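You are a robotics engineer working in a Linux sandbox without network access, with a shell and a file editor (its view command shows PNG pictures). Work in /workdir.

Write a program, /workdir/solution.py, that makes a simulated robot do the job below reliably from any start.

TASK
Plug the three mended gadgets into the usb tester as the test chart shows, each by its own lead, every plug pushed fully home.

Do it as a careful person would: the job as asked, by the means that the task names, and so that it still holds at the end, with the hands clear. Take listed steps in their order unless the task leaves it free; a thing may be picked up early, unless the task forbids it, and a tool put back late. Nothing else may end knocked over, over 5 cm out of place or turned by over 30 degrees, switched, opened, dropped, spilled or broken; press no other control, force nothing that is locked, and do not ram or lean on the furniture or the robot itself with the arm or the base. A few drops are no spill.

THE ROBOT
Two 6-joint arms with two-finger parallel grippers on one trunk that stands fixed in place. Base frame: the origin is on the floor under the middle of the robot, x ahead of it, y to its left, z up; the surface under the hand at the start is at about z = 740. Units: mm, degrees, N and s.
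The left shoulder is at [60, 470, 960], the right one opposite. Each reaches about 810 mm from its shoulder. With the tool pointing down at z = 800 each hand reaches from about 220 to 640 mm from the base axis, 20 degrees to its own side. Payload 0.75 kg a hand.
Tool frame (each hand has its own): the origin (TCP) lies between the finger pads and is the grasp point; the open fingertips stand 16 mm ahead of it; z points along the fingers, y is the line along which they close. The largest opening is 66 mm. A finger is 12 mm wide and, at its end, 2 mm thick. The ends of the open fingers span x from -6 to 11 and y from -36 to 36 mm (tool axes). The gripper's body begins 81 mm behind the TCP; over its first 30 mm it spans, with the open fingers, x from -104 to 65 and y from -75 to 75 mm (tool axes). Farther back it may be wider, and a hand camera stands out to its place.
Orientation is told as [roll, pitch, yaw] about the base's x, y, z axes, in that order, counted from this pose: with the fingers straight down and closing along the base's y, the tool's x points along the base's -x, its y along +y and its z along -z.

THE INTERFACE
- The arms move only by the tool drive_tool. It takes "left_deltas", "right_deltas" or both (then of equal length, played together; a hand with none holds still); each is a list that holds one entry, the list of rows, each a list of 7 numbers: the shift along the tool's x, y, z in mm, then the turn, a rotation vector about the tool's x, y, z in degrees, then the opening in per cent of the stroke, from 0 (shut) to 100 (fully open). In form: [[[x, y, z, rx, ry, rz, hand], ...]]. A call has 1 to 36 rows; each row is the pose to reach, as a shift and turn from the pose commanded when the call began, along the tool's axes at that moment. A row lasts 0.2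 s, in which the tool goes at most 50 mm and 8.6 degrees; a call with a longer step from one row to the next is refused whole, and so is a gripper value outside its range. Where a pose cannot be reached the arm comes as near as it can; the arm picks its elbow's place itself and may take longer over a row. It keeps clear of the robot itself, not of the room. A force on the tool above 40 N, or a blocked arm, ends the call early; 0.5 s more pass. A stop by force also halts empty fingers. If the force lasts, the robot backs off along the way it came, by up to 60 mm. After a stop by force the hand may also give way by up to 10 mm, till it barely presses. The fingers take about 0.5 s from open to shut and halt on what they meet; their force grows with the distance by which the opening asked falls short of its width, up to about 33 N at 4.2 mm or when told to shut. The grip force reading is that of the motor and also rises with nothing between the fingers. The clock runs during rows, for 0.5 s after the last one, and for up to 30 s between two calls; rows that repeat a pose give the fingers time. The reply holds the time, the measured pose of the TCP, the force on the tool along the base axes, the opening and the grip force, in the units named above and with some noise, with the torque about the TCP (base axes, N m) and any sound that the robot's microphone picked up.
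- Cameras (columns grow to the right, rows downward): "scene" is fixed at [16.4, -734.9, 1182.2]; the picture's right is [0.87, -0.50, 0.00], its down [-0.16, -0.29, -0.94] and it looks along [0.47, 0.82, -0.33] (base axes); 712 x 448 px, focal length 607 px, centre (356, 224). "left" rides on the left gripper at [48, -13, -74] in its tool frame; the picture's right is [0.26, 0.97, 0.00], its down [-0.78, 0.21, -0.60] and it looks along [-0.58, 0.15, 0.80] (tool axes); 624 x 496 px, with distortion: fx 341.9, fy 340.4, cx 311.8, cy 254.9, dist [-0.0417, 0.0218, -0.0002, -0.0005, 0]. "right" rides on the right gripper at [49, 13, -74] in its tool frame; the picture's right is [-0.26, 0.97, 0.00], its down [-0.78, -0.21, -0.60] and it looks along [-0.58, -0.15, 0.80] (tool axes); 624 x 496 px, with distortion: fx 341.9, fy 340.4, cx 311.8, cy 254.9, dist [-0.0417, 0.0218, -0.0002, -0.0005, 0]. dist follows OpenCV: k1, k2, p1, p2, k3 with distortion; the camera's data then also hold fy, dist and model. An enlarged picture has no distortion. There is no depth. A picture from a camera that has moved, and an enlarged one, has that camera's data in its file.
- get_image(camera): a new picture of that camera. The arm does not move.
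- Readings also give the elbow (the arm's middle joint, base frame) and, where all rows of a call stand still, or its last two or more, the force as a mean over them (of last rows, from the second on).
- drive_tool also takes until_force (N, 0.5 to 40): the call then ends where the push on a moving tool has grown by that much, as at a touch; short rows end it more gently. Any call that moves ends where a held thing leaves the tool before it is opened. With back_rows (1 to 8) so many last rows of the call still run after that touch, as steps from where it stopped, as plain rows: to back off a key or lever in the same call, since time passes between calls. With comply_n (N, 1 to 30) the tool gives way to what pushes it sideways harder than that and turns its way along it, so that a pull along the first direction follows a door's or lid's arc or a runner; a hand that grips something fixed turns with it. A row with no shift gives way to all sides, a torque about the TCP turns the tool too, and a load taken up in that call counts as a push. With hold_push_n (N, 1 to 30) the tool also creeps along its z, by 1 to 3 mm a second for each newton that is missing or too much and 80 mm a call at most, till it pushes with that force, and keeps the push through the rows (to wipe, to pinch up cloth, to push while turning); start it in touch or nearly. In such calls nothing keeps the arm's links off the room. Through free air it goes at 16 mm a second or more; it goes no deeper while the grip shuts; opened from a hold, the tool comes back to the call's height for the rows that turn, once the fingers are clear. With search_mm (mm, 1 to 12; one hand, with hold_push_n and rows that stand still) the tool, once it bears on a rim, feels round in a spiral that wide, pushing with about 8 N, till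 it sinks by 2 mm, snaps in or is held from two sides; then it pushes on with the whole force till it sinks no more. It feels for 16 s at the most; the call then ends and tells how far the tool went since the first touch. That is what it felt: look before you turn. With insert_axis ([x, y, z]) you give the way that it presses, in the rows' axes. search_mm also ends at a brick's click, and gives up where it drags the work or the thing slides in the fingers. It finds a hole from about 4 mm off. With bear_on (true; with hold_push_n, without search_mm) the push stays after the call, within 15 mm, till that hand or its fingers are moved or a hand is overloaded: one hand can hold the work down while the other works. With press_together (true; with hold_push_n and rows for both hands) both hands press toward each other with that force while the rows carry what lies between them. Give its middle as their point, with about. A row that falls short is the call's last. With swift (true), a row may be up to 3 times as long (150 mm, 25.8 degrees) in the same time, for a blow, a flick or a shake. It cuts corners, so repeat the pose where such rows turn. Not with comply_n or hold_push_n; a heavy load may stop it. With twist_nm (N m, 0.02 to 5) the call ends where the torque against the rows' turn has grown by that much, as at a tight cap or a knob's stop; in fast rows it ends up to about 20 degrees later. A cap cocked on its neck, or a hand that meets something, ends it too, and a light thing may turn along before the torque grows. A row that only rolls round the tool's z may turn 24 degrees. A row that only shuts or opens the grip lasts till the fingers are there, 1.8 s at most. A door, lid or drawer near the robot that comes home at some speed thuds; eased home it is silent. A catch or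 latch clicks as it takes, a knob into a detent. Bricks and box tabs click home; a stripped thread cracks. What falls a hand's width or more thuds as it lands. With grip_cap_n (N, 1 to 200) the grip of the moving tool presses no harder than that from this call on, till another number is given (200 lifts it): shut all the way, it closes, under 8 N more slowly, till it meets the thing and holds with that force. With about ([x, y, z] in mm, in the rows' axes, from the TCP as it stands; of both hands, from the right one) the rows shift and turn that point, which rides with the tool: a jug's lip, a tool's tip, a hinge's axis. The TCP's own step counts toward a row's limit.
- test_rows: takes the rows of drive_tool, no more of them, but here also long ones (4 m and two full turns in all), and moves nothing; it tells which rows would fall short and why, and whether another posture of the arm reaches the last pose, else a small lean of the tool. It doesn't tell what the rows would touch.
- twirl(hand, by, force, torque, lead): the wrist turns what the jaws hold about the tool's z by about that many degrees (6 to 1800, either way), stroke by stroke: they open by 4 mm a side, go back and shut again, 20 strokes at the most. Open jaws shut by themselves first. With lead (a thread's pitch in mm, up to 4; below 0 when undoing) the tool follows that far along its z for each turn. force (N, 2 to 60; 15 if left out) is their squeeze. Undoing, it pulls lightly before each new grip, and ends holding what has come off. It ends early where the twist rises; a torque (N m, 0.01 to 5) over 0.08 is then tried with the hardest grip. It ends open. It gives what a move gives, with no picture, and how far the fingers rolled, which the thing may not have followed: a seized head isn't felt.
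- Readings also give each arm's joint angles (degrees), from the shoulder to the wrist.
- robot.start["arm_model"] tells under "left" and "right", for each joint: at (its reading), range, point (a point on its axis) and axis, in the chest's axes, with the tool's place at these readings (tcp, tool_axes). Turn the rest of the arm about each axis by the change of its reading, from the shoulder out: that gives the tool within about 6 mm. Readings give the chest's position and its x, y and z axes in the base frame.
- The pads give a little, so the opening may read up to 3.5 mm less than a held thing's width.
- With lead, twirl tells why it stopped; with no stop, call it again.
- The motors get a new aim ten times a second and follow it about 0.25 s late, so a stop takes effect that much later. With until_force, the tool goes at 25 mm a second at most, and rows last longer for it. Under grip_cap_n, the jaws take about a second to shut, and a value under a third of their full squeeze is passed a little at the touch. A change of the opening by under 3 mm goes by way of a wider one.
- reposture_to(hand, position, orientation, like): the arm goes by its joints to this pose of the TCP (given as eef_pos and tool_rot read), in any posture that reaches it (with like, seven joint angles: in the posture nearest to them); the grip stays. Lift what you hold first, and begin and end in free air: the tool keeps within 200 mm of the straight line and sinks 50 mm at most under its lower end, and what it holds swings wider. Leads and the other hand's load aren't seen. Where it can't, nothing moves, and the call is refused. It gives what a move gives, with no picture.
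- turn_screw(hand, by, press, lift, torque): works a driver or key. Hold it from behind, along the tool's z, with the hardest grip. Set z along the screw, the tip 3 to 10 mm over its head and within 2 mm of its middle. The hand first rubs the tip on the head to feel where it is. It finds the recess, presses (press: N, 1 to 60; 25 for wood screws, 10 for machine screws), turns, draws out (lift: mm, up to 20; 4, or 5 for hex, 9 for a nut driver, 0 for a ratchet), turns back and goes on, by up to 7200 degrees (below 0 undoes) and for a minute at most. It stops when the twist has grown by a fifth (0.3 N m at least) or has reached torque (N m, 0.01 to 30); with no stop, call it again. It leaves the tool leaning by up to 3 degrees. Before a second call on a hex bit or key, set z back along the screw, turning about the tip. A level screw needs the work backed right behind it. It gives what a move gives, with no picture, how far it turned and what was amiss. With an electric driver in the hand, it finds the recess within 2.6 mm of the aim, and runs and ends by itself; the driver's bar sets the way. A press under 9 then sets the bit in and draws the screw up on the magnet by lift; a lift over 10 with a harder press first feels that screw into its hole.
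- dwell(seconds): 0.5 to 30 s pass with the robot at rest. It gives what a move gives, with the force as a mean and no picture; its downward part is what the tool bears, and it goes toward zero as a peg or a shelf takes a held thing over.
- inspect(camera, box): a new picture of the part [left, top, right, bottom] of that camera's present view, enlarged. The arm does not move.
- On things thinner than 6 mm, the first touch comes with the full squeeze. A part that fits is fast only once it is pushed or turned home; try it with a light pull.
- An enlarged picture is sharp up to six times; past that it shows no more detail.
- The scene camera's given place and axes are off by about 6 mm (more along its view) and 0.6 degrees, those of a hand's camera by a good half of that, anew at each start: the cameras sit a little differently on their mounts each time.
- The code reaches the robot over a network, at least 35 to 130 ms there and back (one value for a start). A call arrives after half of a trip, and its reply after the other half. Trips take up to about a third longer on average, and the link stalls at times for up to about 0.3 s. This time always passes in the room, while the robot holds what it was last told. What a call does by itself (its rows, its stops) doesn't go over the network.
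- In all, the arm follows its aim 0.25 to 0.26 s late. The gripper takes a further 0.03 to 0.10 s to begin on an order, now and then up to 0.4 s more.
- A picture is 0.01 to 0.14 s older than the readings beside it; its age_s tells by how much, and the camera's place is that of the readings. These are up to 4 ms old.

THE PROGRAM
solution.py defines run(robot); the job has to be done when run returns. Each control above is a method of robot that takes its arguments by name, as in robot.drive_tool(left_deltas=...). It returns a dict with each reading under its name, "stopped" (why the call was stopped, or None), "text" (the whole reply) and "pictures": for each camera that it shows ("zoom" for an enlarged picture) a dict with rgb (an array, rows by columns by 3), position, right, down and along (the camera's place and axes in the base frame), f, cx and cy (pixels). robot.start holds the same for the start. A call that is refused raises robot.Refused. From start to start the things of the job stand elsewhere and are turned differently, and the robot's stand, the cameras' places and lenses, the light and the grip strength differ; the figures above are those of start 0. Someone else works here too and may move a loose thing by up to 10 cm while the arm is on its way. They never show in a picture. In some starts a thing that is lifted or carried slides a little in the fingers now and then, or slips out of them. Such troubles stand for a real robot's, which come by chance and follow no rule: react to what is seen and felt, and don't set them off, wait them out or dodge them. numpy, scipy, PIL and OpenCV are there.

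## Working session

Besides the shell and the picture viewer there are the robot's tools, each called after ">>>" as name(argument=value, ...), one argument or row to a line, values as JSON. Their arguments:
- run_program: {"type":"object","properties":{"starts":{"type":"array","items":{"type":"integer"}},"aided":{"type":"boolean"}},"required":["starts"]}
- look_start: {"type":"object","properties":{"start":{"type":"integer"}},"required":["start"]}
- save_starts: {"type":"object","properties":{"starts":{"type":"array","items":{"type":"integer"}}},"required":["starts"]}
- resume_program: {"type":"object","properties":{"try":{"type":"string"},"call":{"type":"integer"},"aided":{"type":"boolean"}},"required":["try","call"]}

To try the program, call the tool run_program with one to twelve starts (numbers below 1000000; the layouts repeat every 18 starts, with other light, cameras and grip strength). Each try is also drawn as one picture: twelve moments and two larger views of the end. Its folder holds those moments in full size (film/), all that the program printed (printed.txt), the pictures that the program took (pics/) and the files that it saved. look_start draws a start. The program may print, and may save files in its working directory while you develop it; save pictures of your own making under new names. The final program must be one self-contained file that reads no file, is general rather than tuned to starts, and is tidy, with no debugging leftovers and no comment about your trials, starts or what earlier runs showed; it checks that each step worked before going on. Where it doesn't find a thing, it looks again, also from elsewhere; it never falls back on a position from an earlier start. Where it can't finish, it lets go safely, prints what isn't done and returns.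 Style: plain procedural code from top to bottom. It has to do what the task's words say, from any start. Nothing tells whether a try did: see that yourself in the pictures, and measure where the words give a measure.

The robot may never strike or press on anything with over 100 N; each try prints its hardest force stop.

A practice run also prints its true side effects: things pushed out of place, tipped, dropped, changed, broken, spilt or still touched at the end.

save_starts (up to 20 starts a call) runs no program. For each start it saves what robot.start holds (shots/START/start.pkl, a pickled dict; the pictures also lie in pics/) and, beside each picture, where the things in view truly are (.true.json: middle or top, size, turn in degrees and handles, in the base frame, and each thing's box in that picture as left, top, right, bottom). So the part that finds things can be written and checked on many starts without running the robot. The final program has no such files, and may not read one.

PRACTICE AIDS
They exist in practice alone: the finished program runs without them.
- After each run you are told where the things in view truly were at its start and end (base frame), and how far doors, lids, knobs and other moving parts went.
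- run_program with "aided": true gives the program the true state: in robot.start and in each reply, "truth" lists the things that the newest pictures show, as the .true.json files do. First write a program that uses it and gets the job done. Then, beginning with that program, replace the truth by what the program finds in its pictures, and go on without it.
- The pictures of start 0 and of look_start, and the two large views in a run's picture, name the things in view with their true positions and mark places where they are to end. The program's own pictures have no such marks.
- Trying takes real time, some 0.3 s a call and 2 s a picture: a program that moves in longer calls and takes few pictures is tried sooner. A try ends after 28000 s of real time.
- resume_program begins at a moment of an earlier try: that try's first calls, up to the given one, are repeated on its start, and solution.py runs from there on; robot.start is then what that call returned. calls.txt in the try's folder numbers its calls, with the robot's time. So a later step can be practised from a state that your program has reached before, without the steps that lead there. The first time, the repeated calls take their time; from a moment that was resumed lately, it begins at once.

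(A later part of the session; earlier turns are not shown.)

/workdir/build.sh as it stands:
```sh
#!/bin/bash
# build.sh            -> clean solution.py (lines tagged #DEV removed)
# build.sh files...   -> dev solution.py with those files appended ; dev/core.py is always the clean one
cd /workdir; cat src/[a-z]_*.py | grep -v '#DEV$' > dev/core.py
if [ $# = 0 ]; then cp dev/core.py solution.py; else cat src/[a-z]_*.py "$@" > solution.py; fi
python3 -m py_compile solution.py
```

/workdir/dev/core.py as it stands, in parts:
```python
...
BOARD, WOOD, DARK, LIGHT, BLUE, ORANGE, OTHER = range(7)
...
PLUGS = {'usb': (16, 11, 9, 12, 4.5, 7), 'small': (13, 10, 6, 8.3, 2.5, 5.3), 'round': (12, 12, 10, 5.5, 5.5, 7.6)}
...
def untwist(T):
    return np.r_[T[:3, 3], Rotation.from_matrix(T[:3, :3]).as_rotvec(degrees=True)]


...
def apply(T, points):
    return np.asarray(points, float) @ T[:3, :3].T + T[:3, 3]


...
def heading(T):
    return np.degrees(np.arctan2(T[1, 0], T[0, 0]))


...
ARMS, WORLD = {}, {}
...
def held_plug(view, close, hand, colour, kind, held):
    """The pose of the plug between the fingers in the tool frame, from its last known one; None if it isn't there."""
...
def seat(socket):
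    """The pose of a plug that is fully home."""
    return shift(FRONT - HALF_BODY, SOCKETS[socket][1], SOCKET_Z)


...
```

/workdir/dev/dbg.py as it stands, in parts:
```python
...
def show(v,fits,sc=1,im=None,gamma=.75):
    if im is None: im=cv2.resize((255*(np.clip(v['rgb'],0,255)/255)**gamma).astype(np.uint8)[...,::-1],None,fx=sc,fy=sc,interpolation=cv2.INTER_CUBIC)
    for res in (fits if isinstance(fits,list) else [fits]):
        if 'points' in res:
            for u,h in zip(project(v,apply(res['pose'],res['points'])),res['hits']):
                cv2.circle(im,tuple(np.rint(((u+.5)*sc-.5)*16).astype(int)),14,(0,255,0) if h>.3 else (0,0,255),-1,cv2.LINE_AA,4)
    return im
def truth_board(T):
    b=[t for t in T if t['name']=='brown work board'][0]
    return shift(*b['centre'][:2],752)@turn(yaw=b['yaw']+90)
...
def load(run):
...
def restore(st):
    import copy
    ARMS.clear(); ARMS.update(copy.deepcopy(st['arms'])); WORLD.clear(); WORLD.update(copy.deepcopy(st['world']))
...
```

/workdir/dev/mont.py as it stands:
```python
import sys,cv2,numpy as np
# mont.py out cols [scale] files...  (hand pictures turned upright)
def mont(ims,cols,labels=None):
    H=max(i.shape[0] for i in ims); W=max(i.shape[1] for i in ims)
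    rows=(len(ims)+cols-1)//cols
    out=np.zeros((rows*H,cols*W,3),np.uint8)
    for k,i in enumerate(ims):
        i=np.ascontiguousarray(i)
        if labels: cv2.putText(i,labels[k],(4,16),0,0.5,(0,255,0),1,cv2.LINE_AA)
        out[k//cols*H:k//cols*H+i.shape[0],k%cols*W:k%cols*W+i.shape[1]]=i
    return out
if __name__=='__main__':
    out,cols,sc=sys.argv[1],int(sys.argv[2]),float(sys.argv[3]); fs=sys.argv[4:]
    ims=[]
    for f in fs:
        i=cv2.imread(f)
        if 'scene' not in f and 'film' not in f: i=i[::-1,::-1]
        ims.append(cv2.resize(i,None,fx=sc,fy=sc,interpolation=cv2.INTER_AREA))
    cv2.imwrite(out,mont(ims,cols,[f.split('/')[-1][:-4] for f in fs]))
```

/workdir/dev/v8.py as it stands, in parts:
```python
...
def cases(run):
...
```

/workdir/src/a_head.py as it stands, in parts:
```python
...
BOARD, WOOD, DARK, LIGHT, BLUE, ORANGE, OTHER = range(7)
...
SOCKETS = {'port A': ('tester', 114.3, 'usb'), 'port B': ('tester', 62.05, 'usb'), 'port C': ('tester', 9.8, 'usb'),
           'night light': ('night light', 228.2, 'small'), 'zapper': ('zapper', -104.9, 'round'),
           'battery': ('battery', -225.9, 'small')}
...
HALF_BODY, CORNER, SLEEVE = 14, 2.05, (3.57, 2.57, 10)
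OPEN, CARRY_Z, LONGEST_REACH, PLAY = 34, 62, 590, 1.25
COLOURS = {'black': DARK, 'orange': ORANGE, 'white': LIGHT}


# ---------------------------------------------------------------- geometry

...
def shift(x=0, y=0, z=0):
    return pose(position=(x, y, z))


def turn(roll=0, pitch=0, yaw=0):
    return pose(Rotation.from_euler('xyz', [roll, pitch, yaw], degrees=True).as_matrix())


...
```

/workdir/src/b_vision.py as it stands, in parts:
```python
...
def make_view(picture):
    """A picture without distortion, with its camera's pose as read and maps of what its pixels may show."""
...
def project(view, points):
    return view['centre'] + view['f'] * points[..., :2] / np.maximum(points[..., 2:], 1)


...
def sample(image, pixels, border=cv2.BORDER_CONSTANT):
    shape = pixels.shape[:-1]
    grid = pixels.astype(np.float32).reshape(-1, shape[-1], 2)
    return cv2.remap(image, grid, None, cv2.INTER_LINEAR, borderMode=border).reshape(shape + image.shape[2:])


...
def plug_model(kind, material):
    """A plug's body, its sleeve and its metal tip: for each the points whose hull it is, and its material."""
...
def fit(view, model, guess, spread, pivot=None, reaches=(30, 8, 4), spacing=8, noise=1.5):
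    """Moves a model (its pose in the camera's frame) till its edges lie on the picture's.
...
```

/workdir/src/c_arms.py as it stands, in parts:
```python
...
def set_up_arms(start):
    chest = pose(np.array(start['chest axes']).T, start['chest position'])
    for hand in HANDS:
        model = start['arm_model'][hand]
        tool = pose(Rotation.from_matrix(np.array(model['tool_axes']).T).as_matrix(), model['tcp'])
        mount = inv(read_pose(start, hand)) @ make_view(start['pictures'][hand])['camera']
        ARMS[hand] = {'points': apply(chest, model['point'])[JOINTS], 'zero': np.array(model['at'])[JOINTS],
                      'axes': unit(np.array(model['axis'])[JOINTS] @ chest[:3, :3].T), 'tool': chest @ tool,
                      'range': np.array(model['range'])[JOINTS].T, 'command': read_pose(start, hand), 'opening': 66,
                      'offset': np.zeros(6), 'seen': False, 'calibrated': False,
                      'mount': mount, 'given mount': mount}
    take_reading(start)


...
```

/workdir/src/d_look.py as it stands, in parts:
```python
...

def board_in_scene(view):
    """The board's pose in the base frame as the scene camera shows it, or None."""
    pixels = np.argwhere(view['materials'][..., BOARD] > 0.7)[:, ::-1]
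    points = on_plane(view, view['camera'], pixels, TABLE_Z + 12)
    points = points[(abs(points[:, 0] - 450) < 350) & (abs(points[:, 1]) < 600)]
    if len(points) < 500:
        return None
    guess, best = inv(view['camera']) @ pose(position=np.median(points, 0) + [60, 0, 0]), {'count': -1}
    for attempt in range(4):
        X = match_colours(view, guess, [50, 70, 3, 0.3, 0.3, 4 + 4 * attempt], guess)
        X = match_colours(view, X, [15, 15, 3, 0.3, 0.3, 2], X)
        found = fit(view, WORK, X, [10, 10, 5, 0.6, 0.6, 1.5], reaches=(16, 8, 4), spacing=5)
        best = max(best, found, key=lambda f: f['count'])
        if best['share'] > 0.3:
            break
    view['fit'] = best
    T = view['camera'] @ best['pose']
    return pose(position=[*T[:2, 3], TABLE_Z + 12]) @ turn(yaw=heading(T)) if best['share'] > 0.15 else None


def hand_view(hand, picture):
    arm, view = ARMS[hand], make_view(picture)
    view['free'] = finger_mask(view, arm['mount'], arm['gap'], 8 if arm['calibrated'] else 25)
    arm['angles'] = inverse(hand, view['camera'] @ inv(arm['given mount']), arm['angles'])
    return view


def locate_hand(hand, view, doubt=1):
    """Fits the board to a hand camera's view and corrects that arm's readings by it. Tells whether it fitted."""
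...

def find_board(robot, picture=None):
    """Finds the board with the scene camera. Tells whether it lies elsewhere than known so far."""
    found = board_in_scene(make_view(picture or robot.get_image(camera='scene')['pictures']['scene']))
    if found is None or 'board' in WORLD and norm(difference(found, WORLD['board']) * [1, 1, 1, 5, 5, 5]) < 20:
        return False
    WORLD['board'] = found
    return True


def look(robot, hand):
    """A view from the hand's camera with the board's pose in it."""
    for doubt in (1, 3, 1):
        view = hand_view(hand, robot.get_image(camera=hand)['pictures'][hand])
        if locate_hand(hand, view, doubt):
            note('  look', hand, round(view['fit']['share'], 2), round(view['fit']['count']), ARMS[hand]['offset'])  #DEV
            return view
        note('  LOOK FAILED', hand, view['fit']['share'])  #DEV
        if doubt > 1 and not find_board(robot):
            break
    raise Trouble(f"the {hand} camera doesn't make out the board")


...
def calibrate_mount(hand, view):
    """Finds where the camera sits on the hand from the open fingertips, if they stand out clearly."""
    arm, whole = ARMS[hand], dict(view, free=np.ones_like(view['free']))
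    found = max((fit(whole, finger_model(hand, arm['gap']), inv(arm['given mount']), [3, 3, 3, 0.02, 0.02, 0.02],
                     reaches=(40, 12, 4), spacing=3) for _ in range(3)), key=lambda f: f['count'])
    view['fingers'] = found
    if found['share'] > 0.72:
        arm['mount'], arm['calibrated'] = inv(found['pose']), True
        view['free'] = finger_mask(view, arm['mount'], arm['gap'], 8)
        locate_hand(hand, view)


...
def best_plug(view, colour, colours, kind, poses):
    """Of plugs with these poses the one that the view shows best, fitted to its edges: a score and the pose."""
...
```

View /workdir/v/a.png

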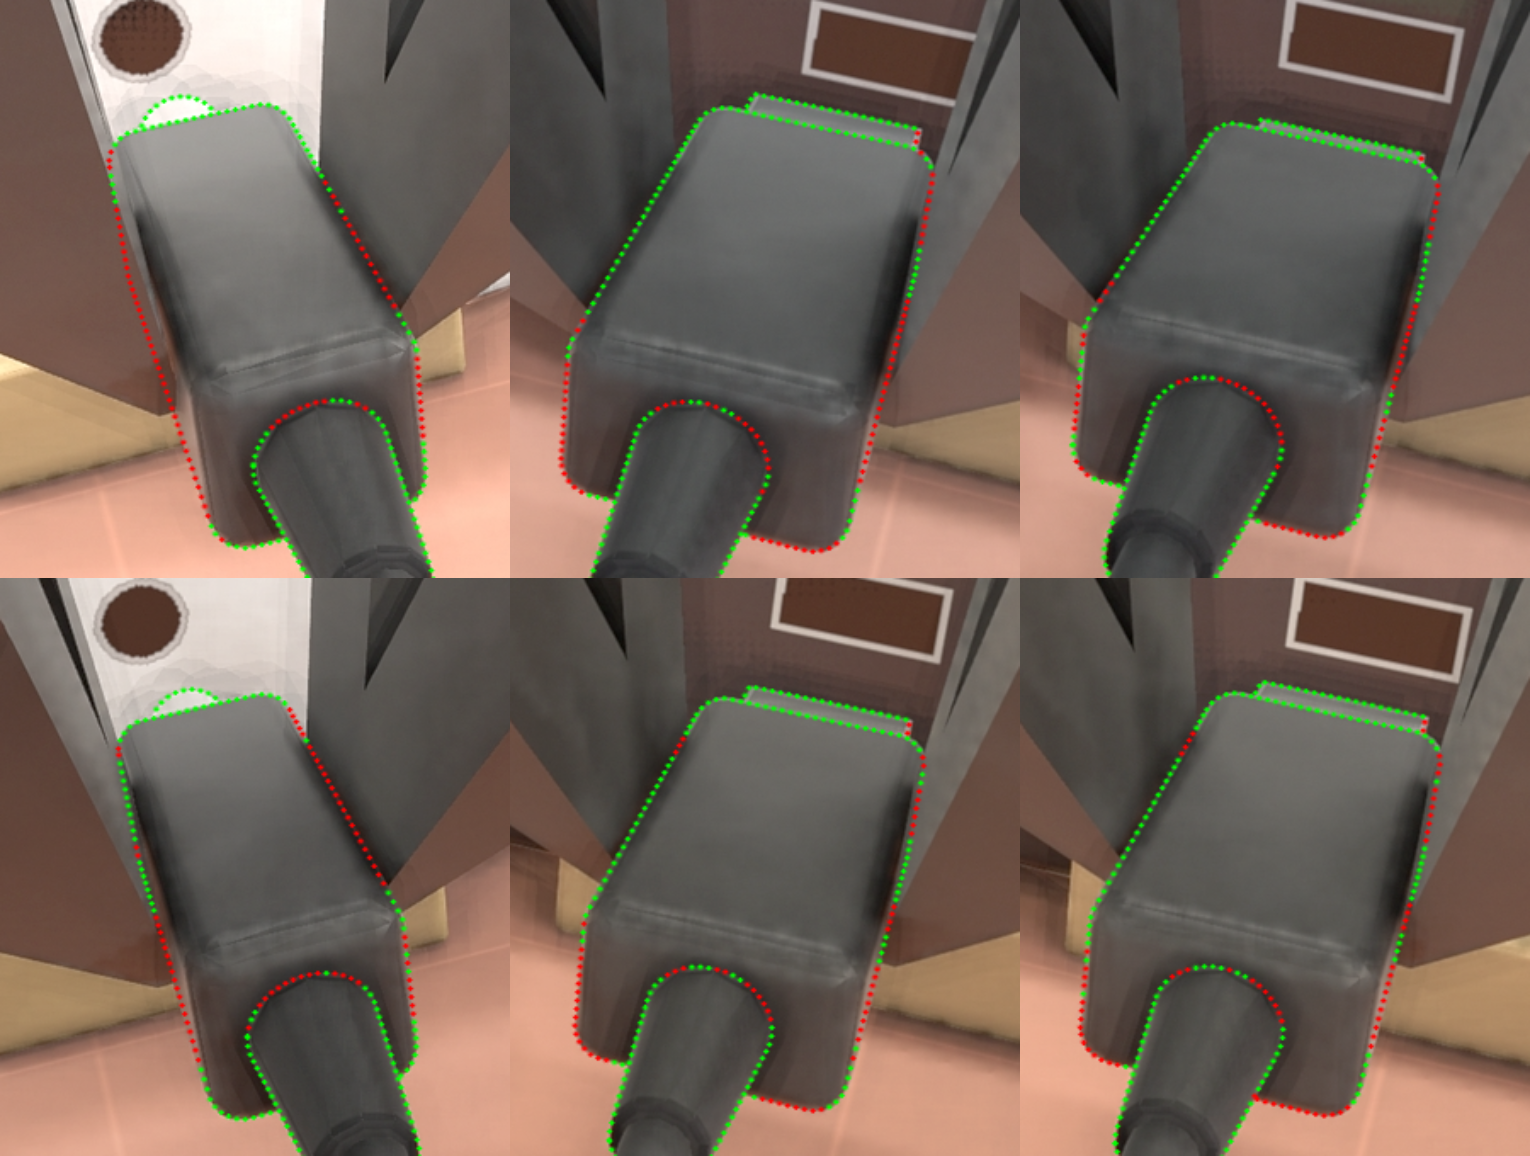

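```bash
cd /workdir && cat > dev/w3.py <<'E'
from v8 import *
ims=[]; D=[]
for run in sys.argv[2:]:
    for k in cases(run):
        if sys.argv[1] not in k['sock']+k['colour']: continue
        c=k['c']; arm=ARMS[k['hand']]; kind=k['kind']
        h=held_plug(k['v'],c,k['hand'],k['colour'],kind,inv(k['G'])); f0=c['held']; X=f0['pose']
        c['materials'][...,OTHER]=0.5
        for s in (-1,1):
            cv2.fillConvexPoly(c['free'],cv2.convexHull(np.rint(project(c,apply(X,[(x,s*(PLUGS[kind][0]/2+y),z) for x in (-10,11) for y in (-1.5,1.5) for z in (-3,4)]))).astype(np.int32)),0)
        f=max((fit(c,plug_model(kind,OTHER),X,[1.5,.5,1.5,.5,2,1],reaches=(r,8,4),spacing=3) for r in (12,12)),key=lambda f:f['count'])
        print(run[4:],k['n'],k['hand'][0],k['sock'][:7],round(k['z']),untwist(k['G']@arm['mount']@f['pose']).round(1),round(f0['share'],2),'dtip',(apply(inv(X)@f['pose'],[23,0,0])-[23,0,0]).round(1),round(f['share'],2))
        c['rgb']=c['rgb']*(0.7+0.3*c['free'][...,None])
        u=np.rint(project(c,f['pose'][:3,3])).astype(int); im=np.pad(show(c,f),((200,200),(200,200),(0,0)))
        if k['z']>20: ims.append(cv2.resize(im[u[1]+40:u[1]+380,u[0]+50:u[0]+350][::-1,::-1],None,fx=1.7,fy=1.7))
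cv2.imwrite('v/a.png',mont(ims[:6],3))
E
python3 dev/w3.py "black" 009_start0 009_start2 009_start14 009_start5;  python3 dev/w3.py "white" 009_start0 009_start2 
```

```text
start0 15 r zapper 6 [ 0.9 -0.2 -0.9 -0.2 -0.8  0.6] 0.25 dtip [-0.6  0.3  0.3] 0.29
start0 20 r zapper 34 [ 0.9 -0.2 -1.1  0.4 -4.8  0.1] 0.29 dtip [ 0.1 -0.  -0. ] 0.33
start0 43 l port B 5 [ 0.5  0.3 -0.3 -0.6 -2.9 -0.9] 0.32 dtip [-0.2 -0.1  0.1] 0.28
start0 49 l port B 35 [-0.3  0.2  0.4 -0.1 -2.1  0.2] 0.3 dtip [-0.8 -0.5  0.4] 0.34
start0 63 l port B 34 [-0.6  0.1  0.3 -0.2  3.3  0.1] 0.3 dtip [ 0.2 -0.1 -0.1] 0.33
start2 15 r zapper 5 [-2.  -0.2  0.5  0.4  0.1  0.5] 0.27 dtip [-0.   0.1 -0. ] 0.29
start2 20 r zapper 33 [-1.4 -0.3  0.1  0.  -0.2  0.1] 0.31 dtip [-0.1  0.2  0. ] 0.33
start2 41 l port B 6 [-0.9  0.3 -1.6 -0.4 -0.9  0. ] 0.34 dtip [-0.7 -0.1  0.4] 0.31
start2 46 l port B 34 [-1.6  0.3 -1.1 -0.  -0.5  0.6] 0.32 dtip [-0. -0.  0.] 0.34
start2 56 l port B 37 [-1.6  0.3 -1.1 -0.1  0.   0.5] 0.3 dtip [-0.2  0.1  0.1] 0.34
start2 67 l port B 35 [-1.6  0.3 -1.1 -0.  -0.1  0.4] 0.31 dtip [-0.1 -0.   0. ] 0.33
start2 84 l port B 36 [-1.7  0.3 -1.1  0.4  0.4  1.5] 0.34 dtip [-0.5 -0.3  0.2] 0.34
start2 97 l port B 35 [-1.7  0.3 -1.1  0.4  0.2  1.3] 0.32 dtip [-0.6 -0.3  0.3] 0.33
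start2 123 r port B 5 [ 0.2 -0.2  0.1  0.2  0.2  1.2] 0.29 dtip [-0.7  0.2  0.3] 0.31
start2 129 r port B 34 [ 0.4 -0.3 -0.   0.1  0.   0.8] 0.31 dtip [ 0.  0. -0.] 0.35
start14 16 r zapper 6 [ 0.  -0.2 -0.4  0.2 -0.5  0.1] 0.29 dtip [0. 0. 0.] 0.29
start14 22 r zapper 35 [ 0.  -0.2 -0.4  0.4 -0.3 -0.2] 0.3 dtip [-0. -0.  0.] 0.33
start14 44 l port B 6 [-1.2  0.3 -1.9 -0.2 -1.9  0.5] 0.33 dtip [-0.8 -0.7  0.5] 0.28
start14 50 l port B 36 [-2.1  0.2 -1.1 -0.2 -1.1  0.7] 0.3 dtip [-0.  -0.1  0. ] 0.34
start5 16 r zapper 5 [-0.7 -0.   1.   0.5 -0.   0.3] 0.28 dtip [ 0.4  0.  -0.2] 0.29
start5 22 r zapper 32 [-0.1 -0.1  0.7  0.6 -0.2 -0.1] 0.29 dtip [ 0.3 -0.  -0.1] 0.32
start5 42 l port B 6 [-0.3  0.3 -1.4  0.1 -5.1 -0.3] 0.36 dtip [-0.  -0.1  0.1] 0.29
start5 58 r port B 4 [ 0.8 -0.1  0.5  0.2 -0.3 -0.2] 0.33 dtip [-0.2  0.   0.1] 0.31
start5 64 r port B 34 [ 0.2 -0.2  0.4  0.  -0.  -0.1] 0.32 dtip [ 0.2  0.1 -0.1] 0.34
start0 149 l night l 4 [-2.4 -0.   1.  -0.3  0.4  0. ] 0.34 dtip [ 0.2  0.  -0. ] 0.31
start0 155 l night l 34 [-2.5 -0.1  1.2 -0.1  0.7  0.4] 0.32 dtip [ 0.   0.1 -0. ] 0.29
start0 181 r port A 6 [ 0.7 -0.1 -0.5  0.1 -0.2  0.2] 0.3 dtip [ 0.1  0.  -0. ] 0.26
start0 199 l port A 4 [-0.1 -0.   1.2 -0.1 -0.1 -0.2] 0.34 dtip [ 0.1  0.  -0. ] 0.32
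start0 204 l port A 31 [-0.3 -0.   1.2  0.   0.1 -0.3] 0.34 dtip [ 0.1  0.  -0. ] 0.29
start2 206 l night l 6 [-2.5 -0.  -0.3 -0.9 -0.4 -0.4] 0.37 dtip [ 0.2 -0.  -0.1] 0.32
start2 212 l night l 34 [-2.5 -0.  -0.3 -0.6 -0.3  0.1] 0.31 dtip [ 0.1  0.1 -0. ] 0.29
start2 239 r port A 6 [-0.8 -0.2  0.2 -1.   0.1  0.1] 0.33 dtip [0. 0. 0.] 0.28
start2 254 l port A 7 [-0.   0.  -1.2 -0.1  0.1 -0.3] 0.31 dtip [ 0.2  0.1 -0.1] 0.28
start2 259 l port A 33 [-0.4  0.  -1.2 -0.   0.3 -0.5] 0.34 dtip [ 0.1  0.1 -0. ] 0.3
```

```bash
cd /workdir && python3 dev/mont.py v/a.png 3 0.8 $(for s in 0 2; do ls runs/009_start$s/pics/*.png | tail -3; done); python3 - <<'E'
import sys; sys.path.insert(0,'dev')
from dbg import *
for run in ['009_start0','009_start2','009_start5','009_start14']:
    st,log=load(run); T={}
    for name,kw,r,s in log[-12:]:
        for t in r.get('truth',[]): T[t['name']]=t
    B=truth_board(list(T.values()) if 'brown work board' in T else st['truth'])
    print(run)
    for n,t in T.items():
        if 'plug' in n or n in('usb tester','wooden night light','pocket bug zapper','blue battery pack'): print('  ',n,apply(inv(B),t['centre']).round(1),t.get('size'),round((t['yaw']+90-heading(B)+180)%360-180),t.get('tilt'))
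E
```

```text
009_start0
   white small plug [ 41.  227.3  34. ] [13.0, 10.0, 44.0] 0 91
   white usb plug [ 41.  112.3  34. ] [16.0, 11.0, 47.0] 0 91
   orange usb plug [41.2  9.3 34. ] [16.0, 11.0, 47.0] 0 90
   orange small plug [  39.1 -225.7   34. ] [13.0, 10.0, 44.0] 0 91
   black usb plug [41.1 61.3 34. ] [16.0, 11.0, 47.0] -1 91
   black round plug [  40.2 -104.7   34. ] [12.0, 12.0, 48.0] 0 91
   usb tester [96.1 61.3 35. ] [170.0, 80.0, 70.0] 0 0
   wooden night light [ 92.  227.4  54. ] [70.0, 70.0, 109.0] 0 0
   pocket bug zapper [  95.2 -105.7   52. ] [80.0, 80.0, 105.0] 0 0
   blue battery pack [  95.1 -226.7   26. ] [75.0, 80.0, 52.0] 0 0
009_start2
   white small plug [ 38. 228.  33.] [13.0, 10.0, 44.0] -1 91
   white usb plug [ 41. 114.  33.] [16.0, 11.0, 47.0] 0 92
   orange usb plug [41. 10. 34.] [16.0, 11.0, 47.0] 1 90
   orange small plug [  41. -225.   33.] [13.0, 10.0, 44.0] 0 92
   black usb plug [41. 63. 34.] [16.0, 11.0, 47.0] 0 91
   black round plug [  42. -104.   34.] [12.0, 12.0, 48.0] 0 91
   usb tester [96. 63. 35.] [170.0, 80.0, 70.0] 0 0
   wooden night light [ 89. 228.  54.] [70.0, 70.0, 109.0] 0 0
   pocket bug zapper [  97. -104.   52.] [80.0, 80.0, 105.0] 0 0
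   blue battery pack [  97. -225.   26.] [75.0, 80.0, 52.0] 0 0
009_start5
   white small plug [ 39.  228.5  34. ] [13.0, 10.0, 44.0] -3 91
   white usb plug [ 41.1 113.5  34. ] [16.0, 11.0, 47.0] 0 91
   orange usb plug [40.7 10.4 34. ] [16.0, 11.0, 47.0] 0 90
   orange small plug [  38.9 -225.8   34. ] [13.0, 10.0, 44.0] 0 91
   black usb plug [40.8 62.5 34. ] [16.0, 11.0, 47.0] -1 91
   black round plug [  40.7 -104.6   34. ] [12.0, 12.0, 48.0] 0 91
   usb tester [95.9 62.4 35. ] [170.0, 80.0, 70.0] 0 0
   wooden night light [ 91.1 227.3  54. ] [70.0, 70.0, 109.0] 0 0
   pocket bug zapper [  94.7 -104.8   52. ] [80.0, 80.0, 105.0] 0 0
   blue battery pack [  95.  -226.8   26. ] [75.0, 80.0, 52.0] 0 0
009_start14
   white small plug [ 41.  228.3  34. ] [13.0, 10.0, 44.0] -2 91
   white usb plug [ 41.  112.3  33. ] [16.0, 11.0, 47.0] 0 92
   orange usb plug [42.2  8.3 34. ] [16.0, 11.0, 47.0] 0 90
   orange small plug [  38.1 -225.7   33. ] [13.0, 10.0, 44.0] 0 92
   black usb plug [41.1 61.3 34. ] [16.0, 11.0, 47.0] 0 91
   black round plug [  40.2 -104.7   34. ] [12.0, 12.0, 48.0] 0 91
   usb tester [96.1 61.3 35. ] [170.0, 80.0, 70.0] 0 0
   wooden night light [ 92.  227.4  54. ] [70.0, 70.0, 109.0] 0 0
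   pocket bug zapper [  94.2 -104.7   52. ] [80.0, 80.0, 105.0] -1 0
   blue battery pack [  95.1 -225.7   26. ] [75.0, 80.0, 52.0] -1 0
```

View /workdir/v/a.png

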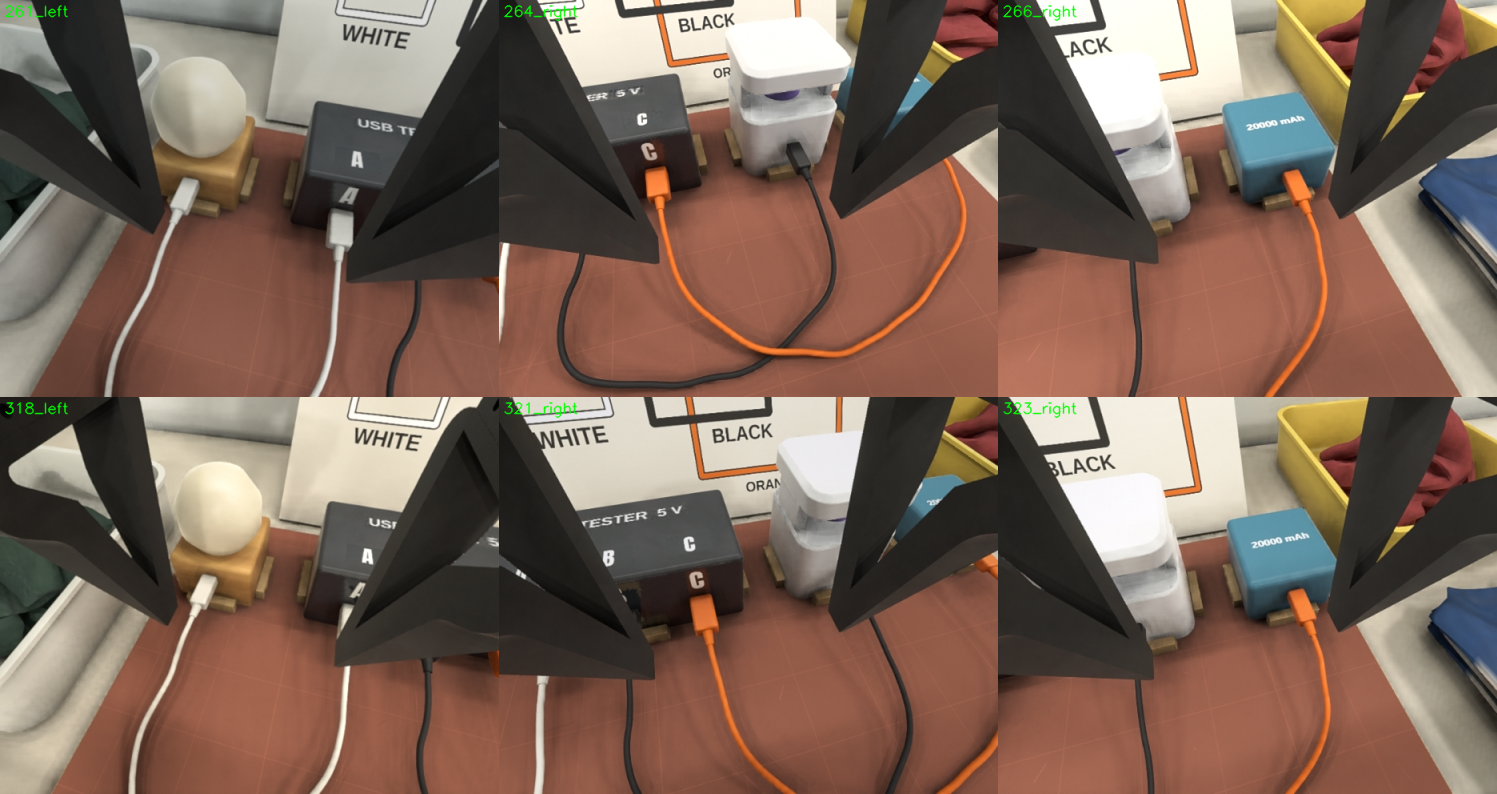

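```bash
cd /workdir && cp -r src src_v1 && python3 - <<'E'
def sub(p,a,b):
    s=open(p).read(); assert s.count(a)==1,(p,a,s.count(a)); open(p,'w').write(s.replace(a,b))
sub('src/a_head.py',"""COLOURS = {'black': DARK, 'orange': ORANGE, 'white': LIGHT}
""","""COLOURS = {'black': DARK, 'orange': ORANGE, 'white': LIGHT}
# The test chart: each lead's colour, its gadget and its port.
CHART = {'black': ('zapper', 'port B'), 'orange': ('battery', 'port C'), 'white': ('night light', 'port A')}
""")
sub('src/d_look.py','''def find_board(robot, picture=None):
    """Finds the board with the scene camera. Tells whether it lies elsewhere than known so far."""
    found = board_in_scene(make_view(picture or robot.get_image(camera='scene')['pictures']['scene']))
''','''def take_picture(robot, camera):
    return robot.get_image(camera=camera)['pictures'][camera]


def find_board(picture):
    """Finds the board in a picture taken from afar. Tells whether it lies elsewhere than known so far."""
    found = board_from_afar(make_view(picture))
''')
sub('src/d_look.py','''def board_in_scene(view):
    """The board's pose in the base frame as the scene camera shows it, or None."""''','''def board_from_afar(view):
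    """The board's pose in the base frame, with nothing known of it before; or None."""''')
sub('src/d_look.py',"robot.get_image(camera=hand)['pictures'][hand])\n        if locate","take_picture(robot, hand))\n        if locate")
sub('src/d_look.py',"not find_board(robot):","not find_board(take_picture(robot, 'scene')):")
sub('src/d_look.py',"""    if found['share'] > 0.72:
        arm['mount'], arm['calibrated'] = inv(found['pose']), True
""","""    if found['share'] > max(0.55, arm['mount share']):
        arm['mount'], arm['mount share'] = inv(found['pose']), found['share']
""")
sub('src/d_look.py',"8 if arm['calibrated'] else 25","8 if arm['mount share'] else 25")
sub('src/c_arms.py',"'seen': False, 'calibrated': False,\n                      'mount': mount, 'given mount': mount}","'seen': False, 'mount': mount, 'given mount': mount, 'mount share': 0}")
s=open('src/d_look.py').read()
s+='''

def plug_in_socket(view, colour, socket):
    """The pose of a plug of this colour that sticks in the socket, however deep; or None."""
    kind, colours = SOCKETS[socket][2], view['materials'][..., COLOURS[colour]] * view['free']
    poses = np.array([seat(socket) @ shift(HALF_BODY, y) @ turn(0, pitch, yaw) @ shift(x - HALF_BODY)
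                      for x in range(2 - PLUGS[kind][2], 3) for y in (-1, 0, 1) for pitch in (0, -6)
                      for yaw in range(-8, 9, 4)])
    score, P = best_plug(view, colour, colours, kind, poses)
    return score, P
'''
open('src/d_look.py','w').write(s)
E
./build.sh dev/hook.py; cat > dev/w4.py <<'E'
from dbg import *
ims=[]
for run in sys.argv[1:]:
    st,log=load(run); ns=[n for n,l in enumerate(log) if l[0]=='get_image'][-3:]
    for n in ns:
        restore(log[n][3]); hand=log[n][1]['camera']; p=log[n][2]['pictures'][hand]
        for a in ARMS.values(): a['mount share']=.9
        v=hand_view(hand,dict(p,rgb=np.array(Image.open(p['file']).convert('RGB')))); locate_hand(hand,v)
        for colour,socks in CHART.items():
            for s in socks:
                fr=sample(v['free'],project(v,apply(v['board']@seat(s),[(x,y,0) for x in (-30,-10,14) for y in(-12,12)]))[None]).min()
                if fr>.9:
                    sc,P=plug_in_socket(v,colour,s); print(run,n,hand,s,round(float(sc),2),P is not None and untwist(inv(seat(s))@P).round(1))
E
python3 dev/w4.py 009_start0 009_start2 009_start5 009_start14
```

```text
009_start2 277 right port C 0.87 [-0.1  0.2  0.  -0.   0.1  0.3]
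009_start5 224 left night light 0.92 [-1.5  0.9  0.  -0.  -0.2 -2.9]
009_start5 227 right port C 0.87 [-0.4  0.8  0.  -0.  -0.1  0.2]
009_start14 180 left port B 0.58 [-0.9 -1.1 -0.  -0.   0.  -0.2]
009_start14 180 left port C 0.86 [ 0.1 -1.2  0.   0.1 -0.   0.3]
009_start14 180 left port A 0.8 [-1.1 -1.3  0.1 -0.  -0.1  1.2]
009_start14 183 right battery 0.89 [-1.3  0.7  0.   0.  -0.  -0.7]
```

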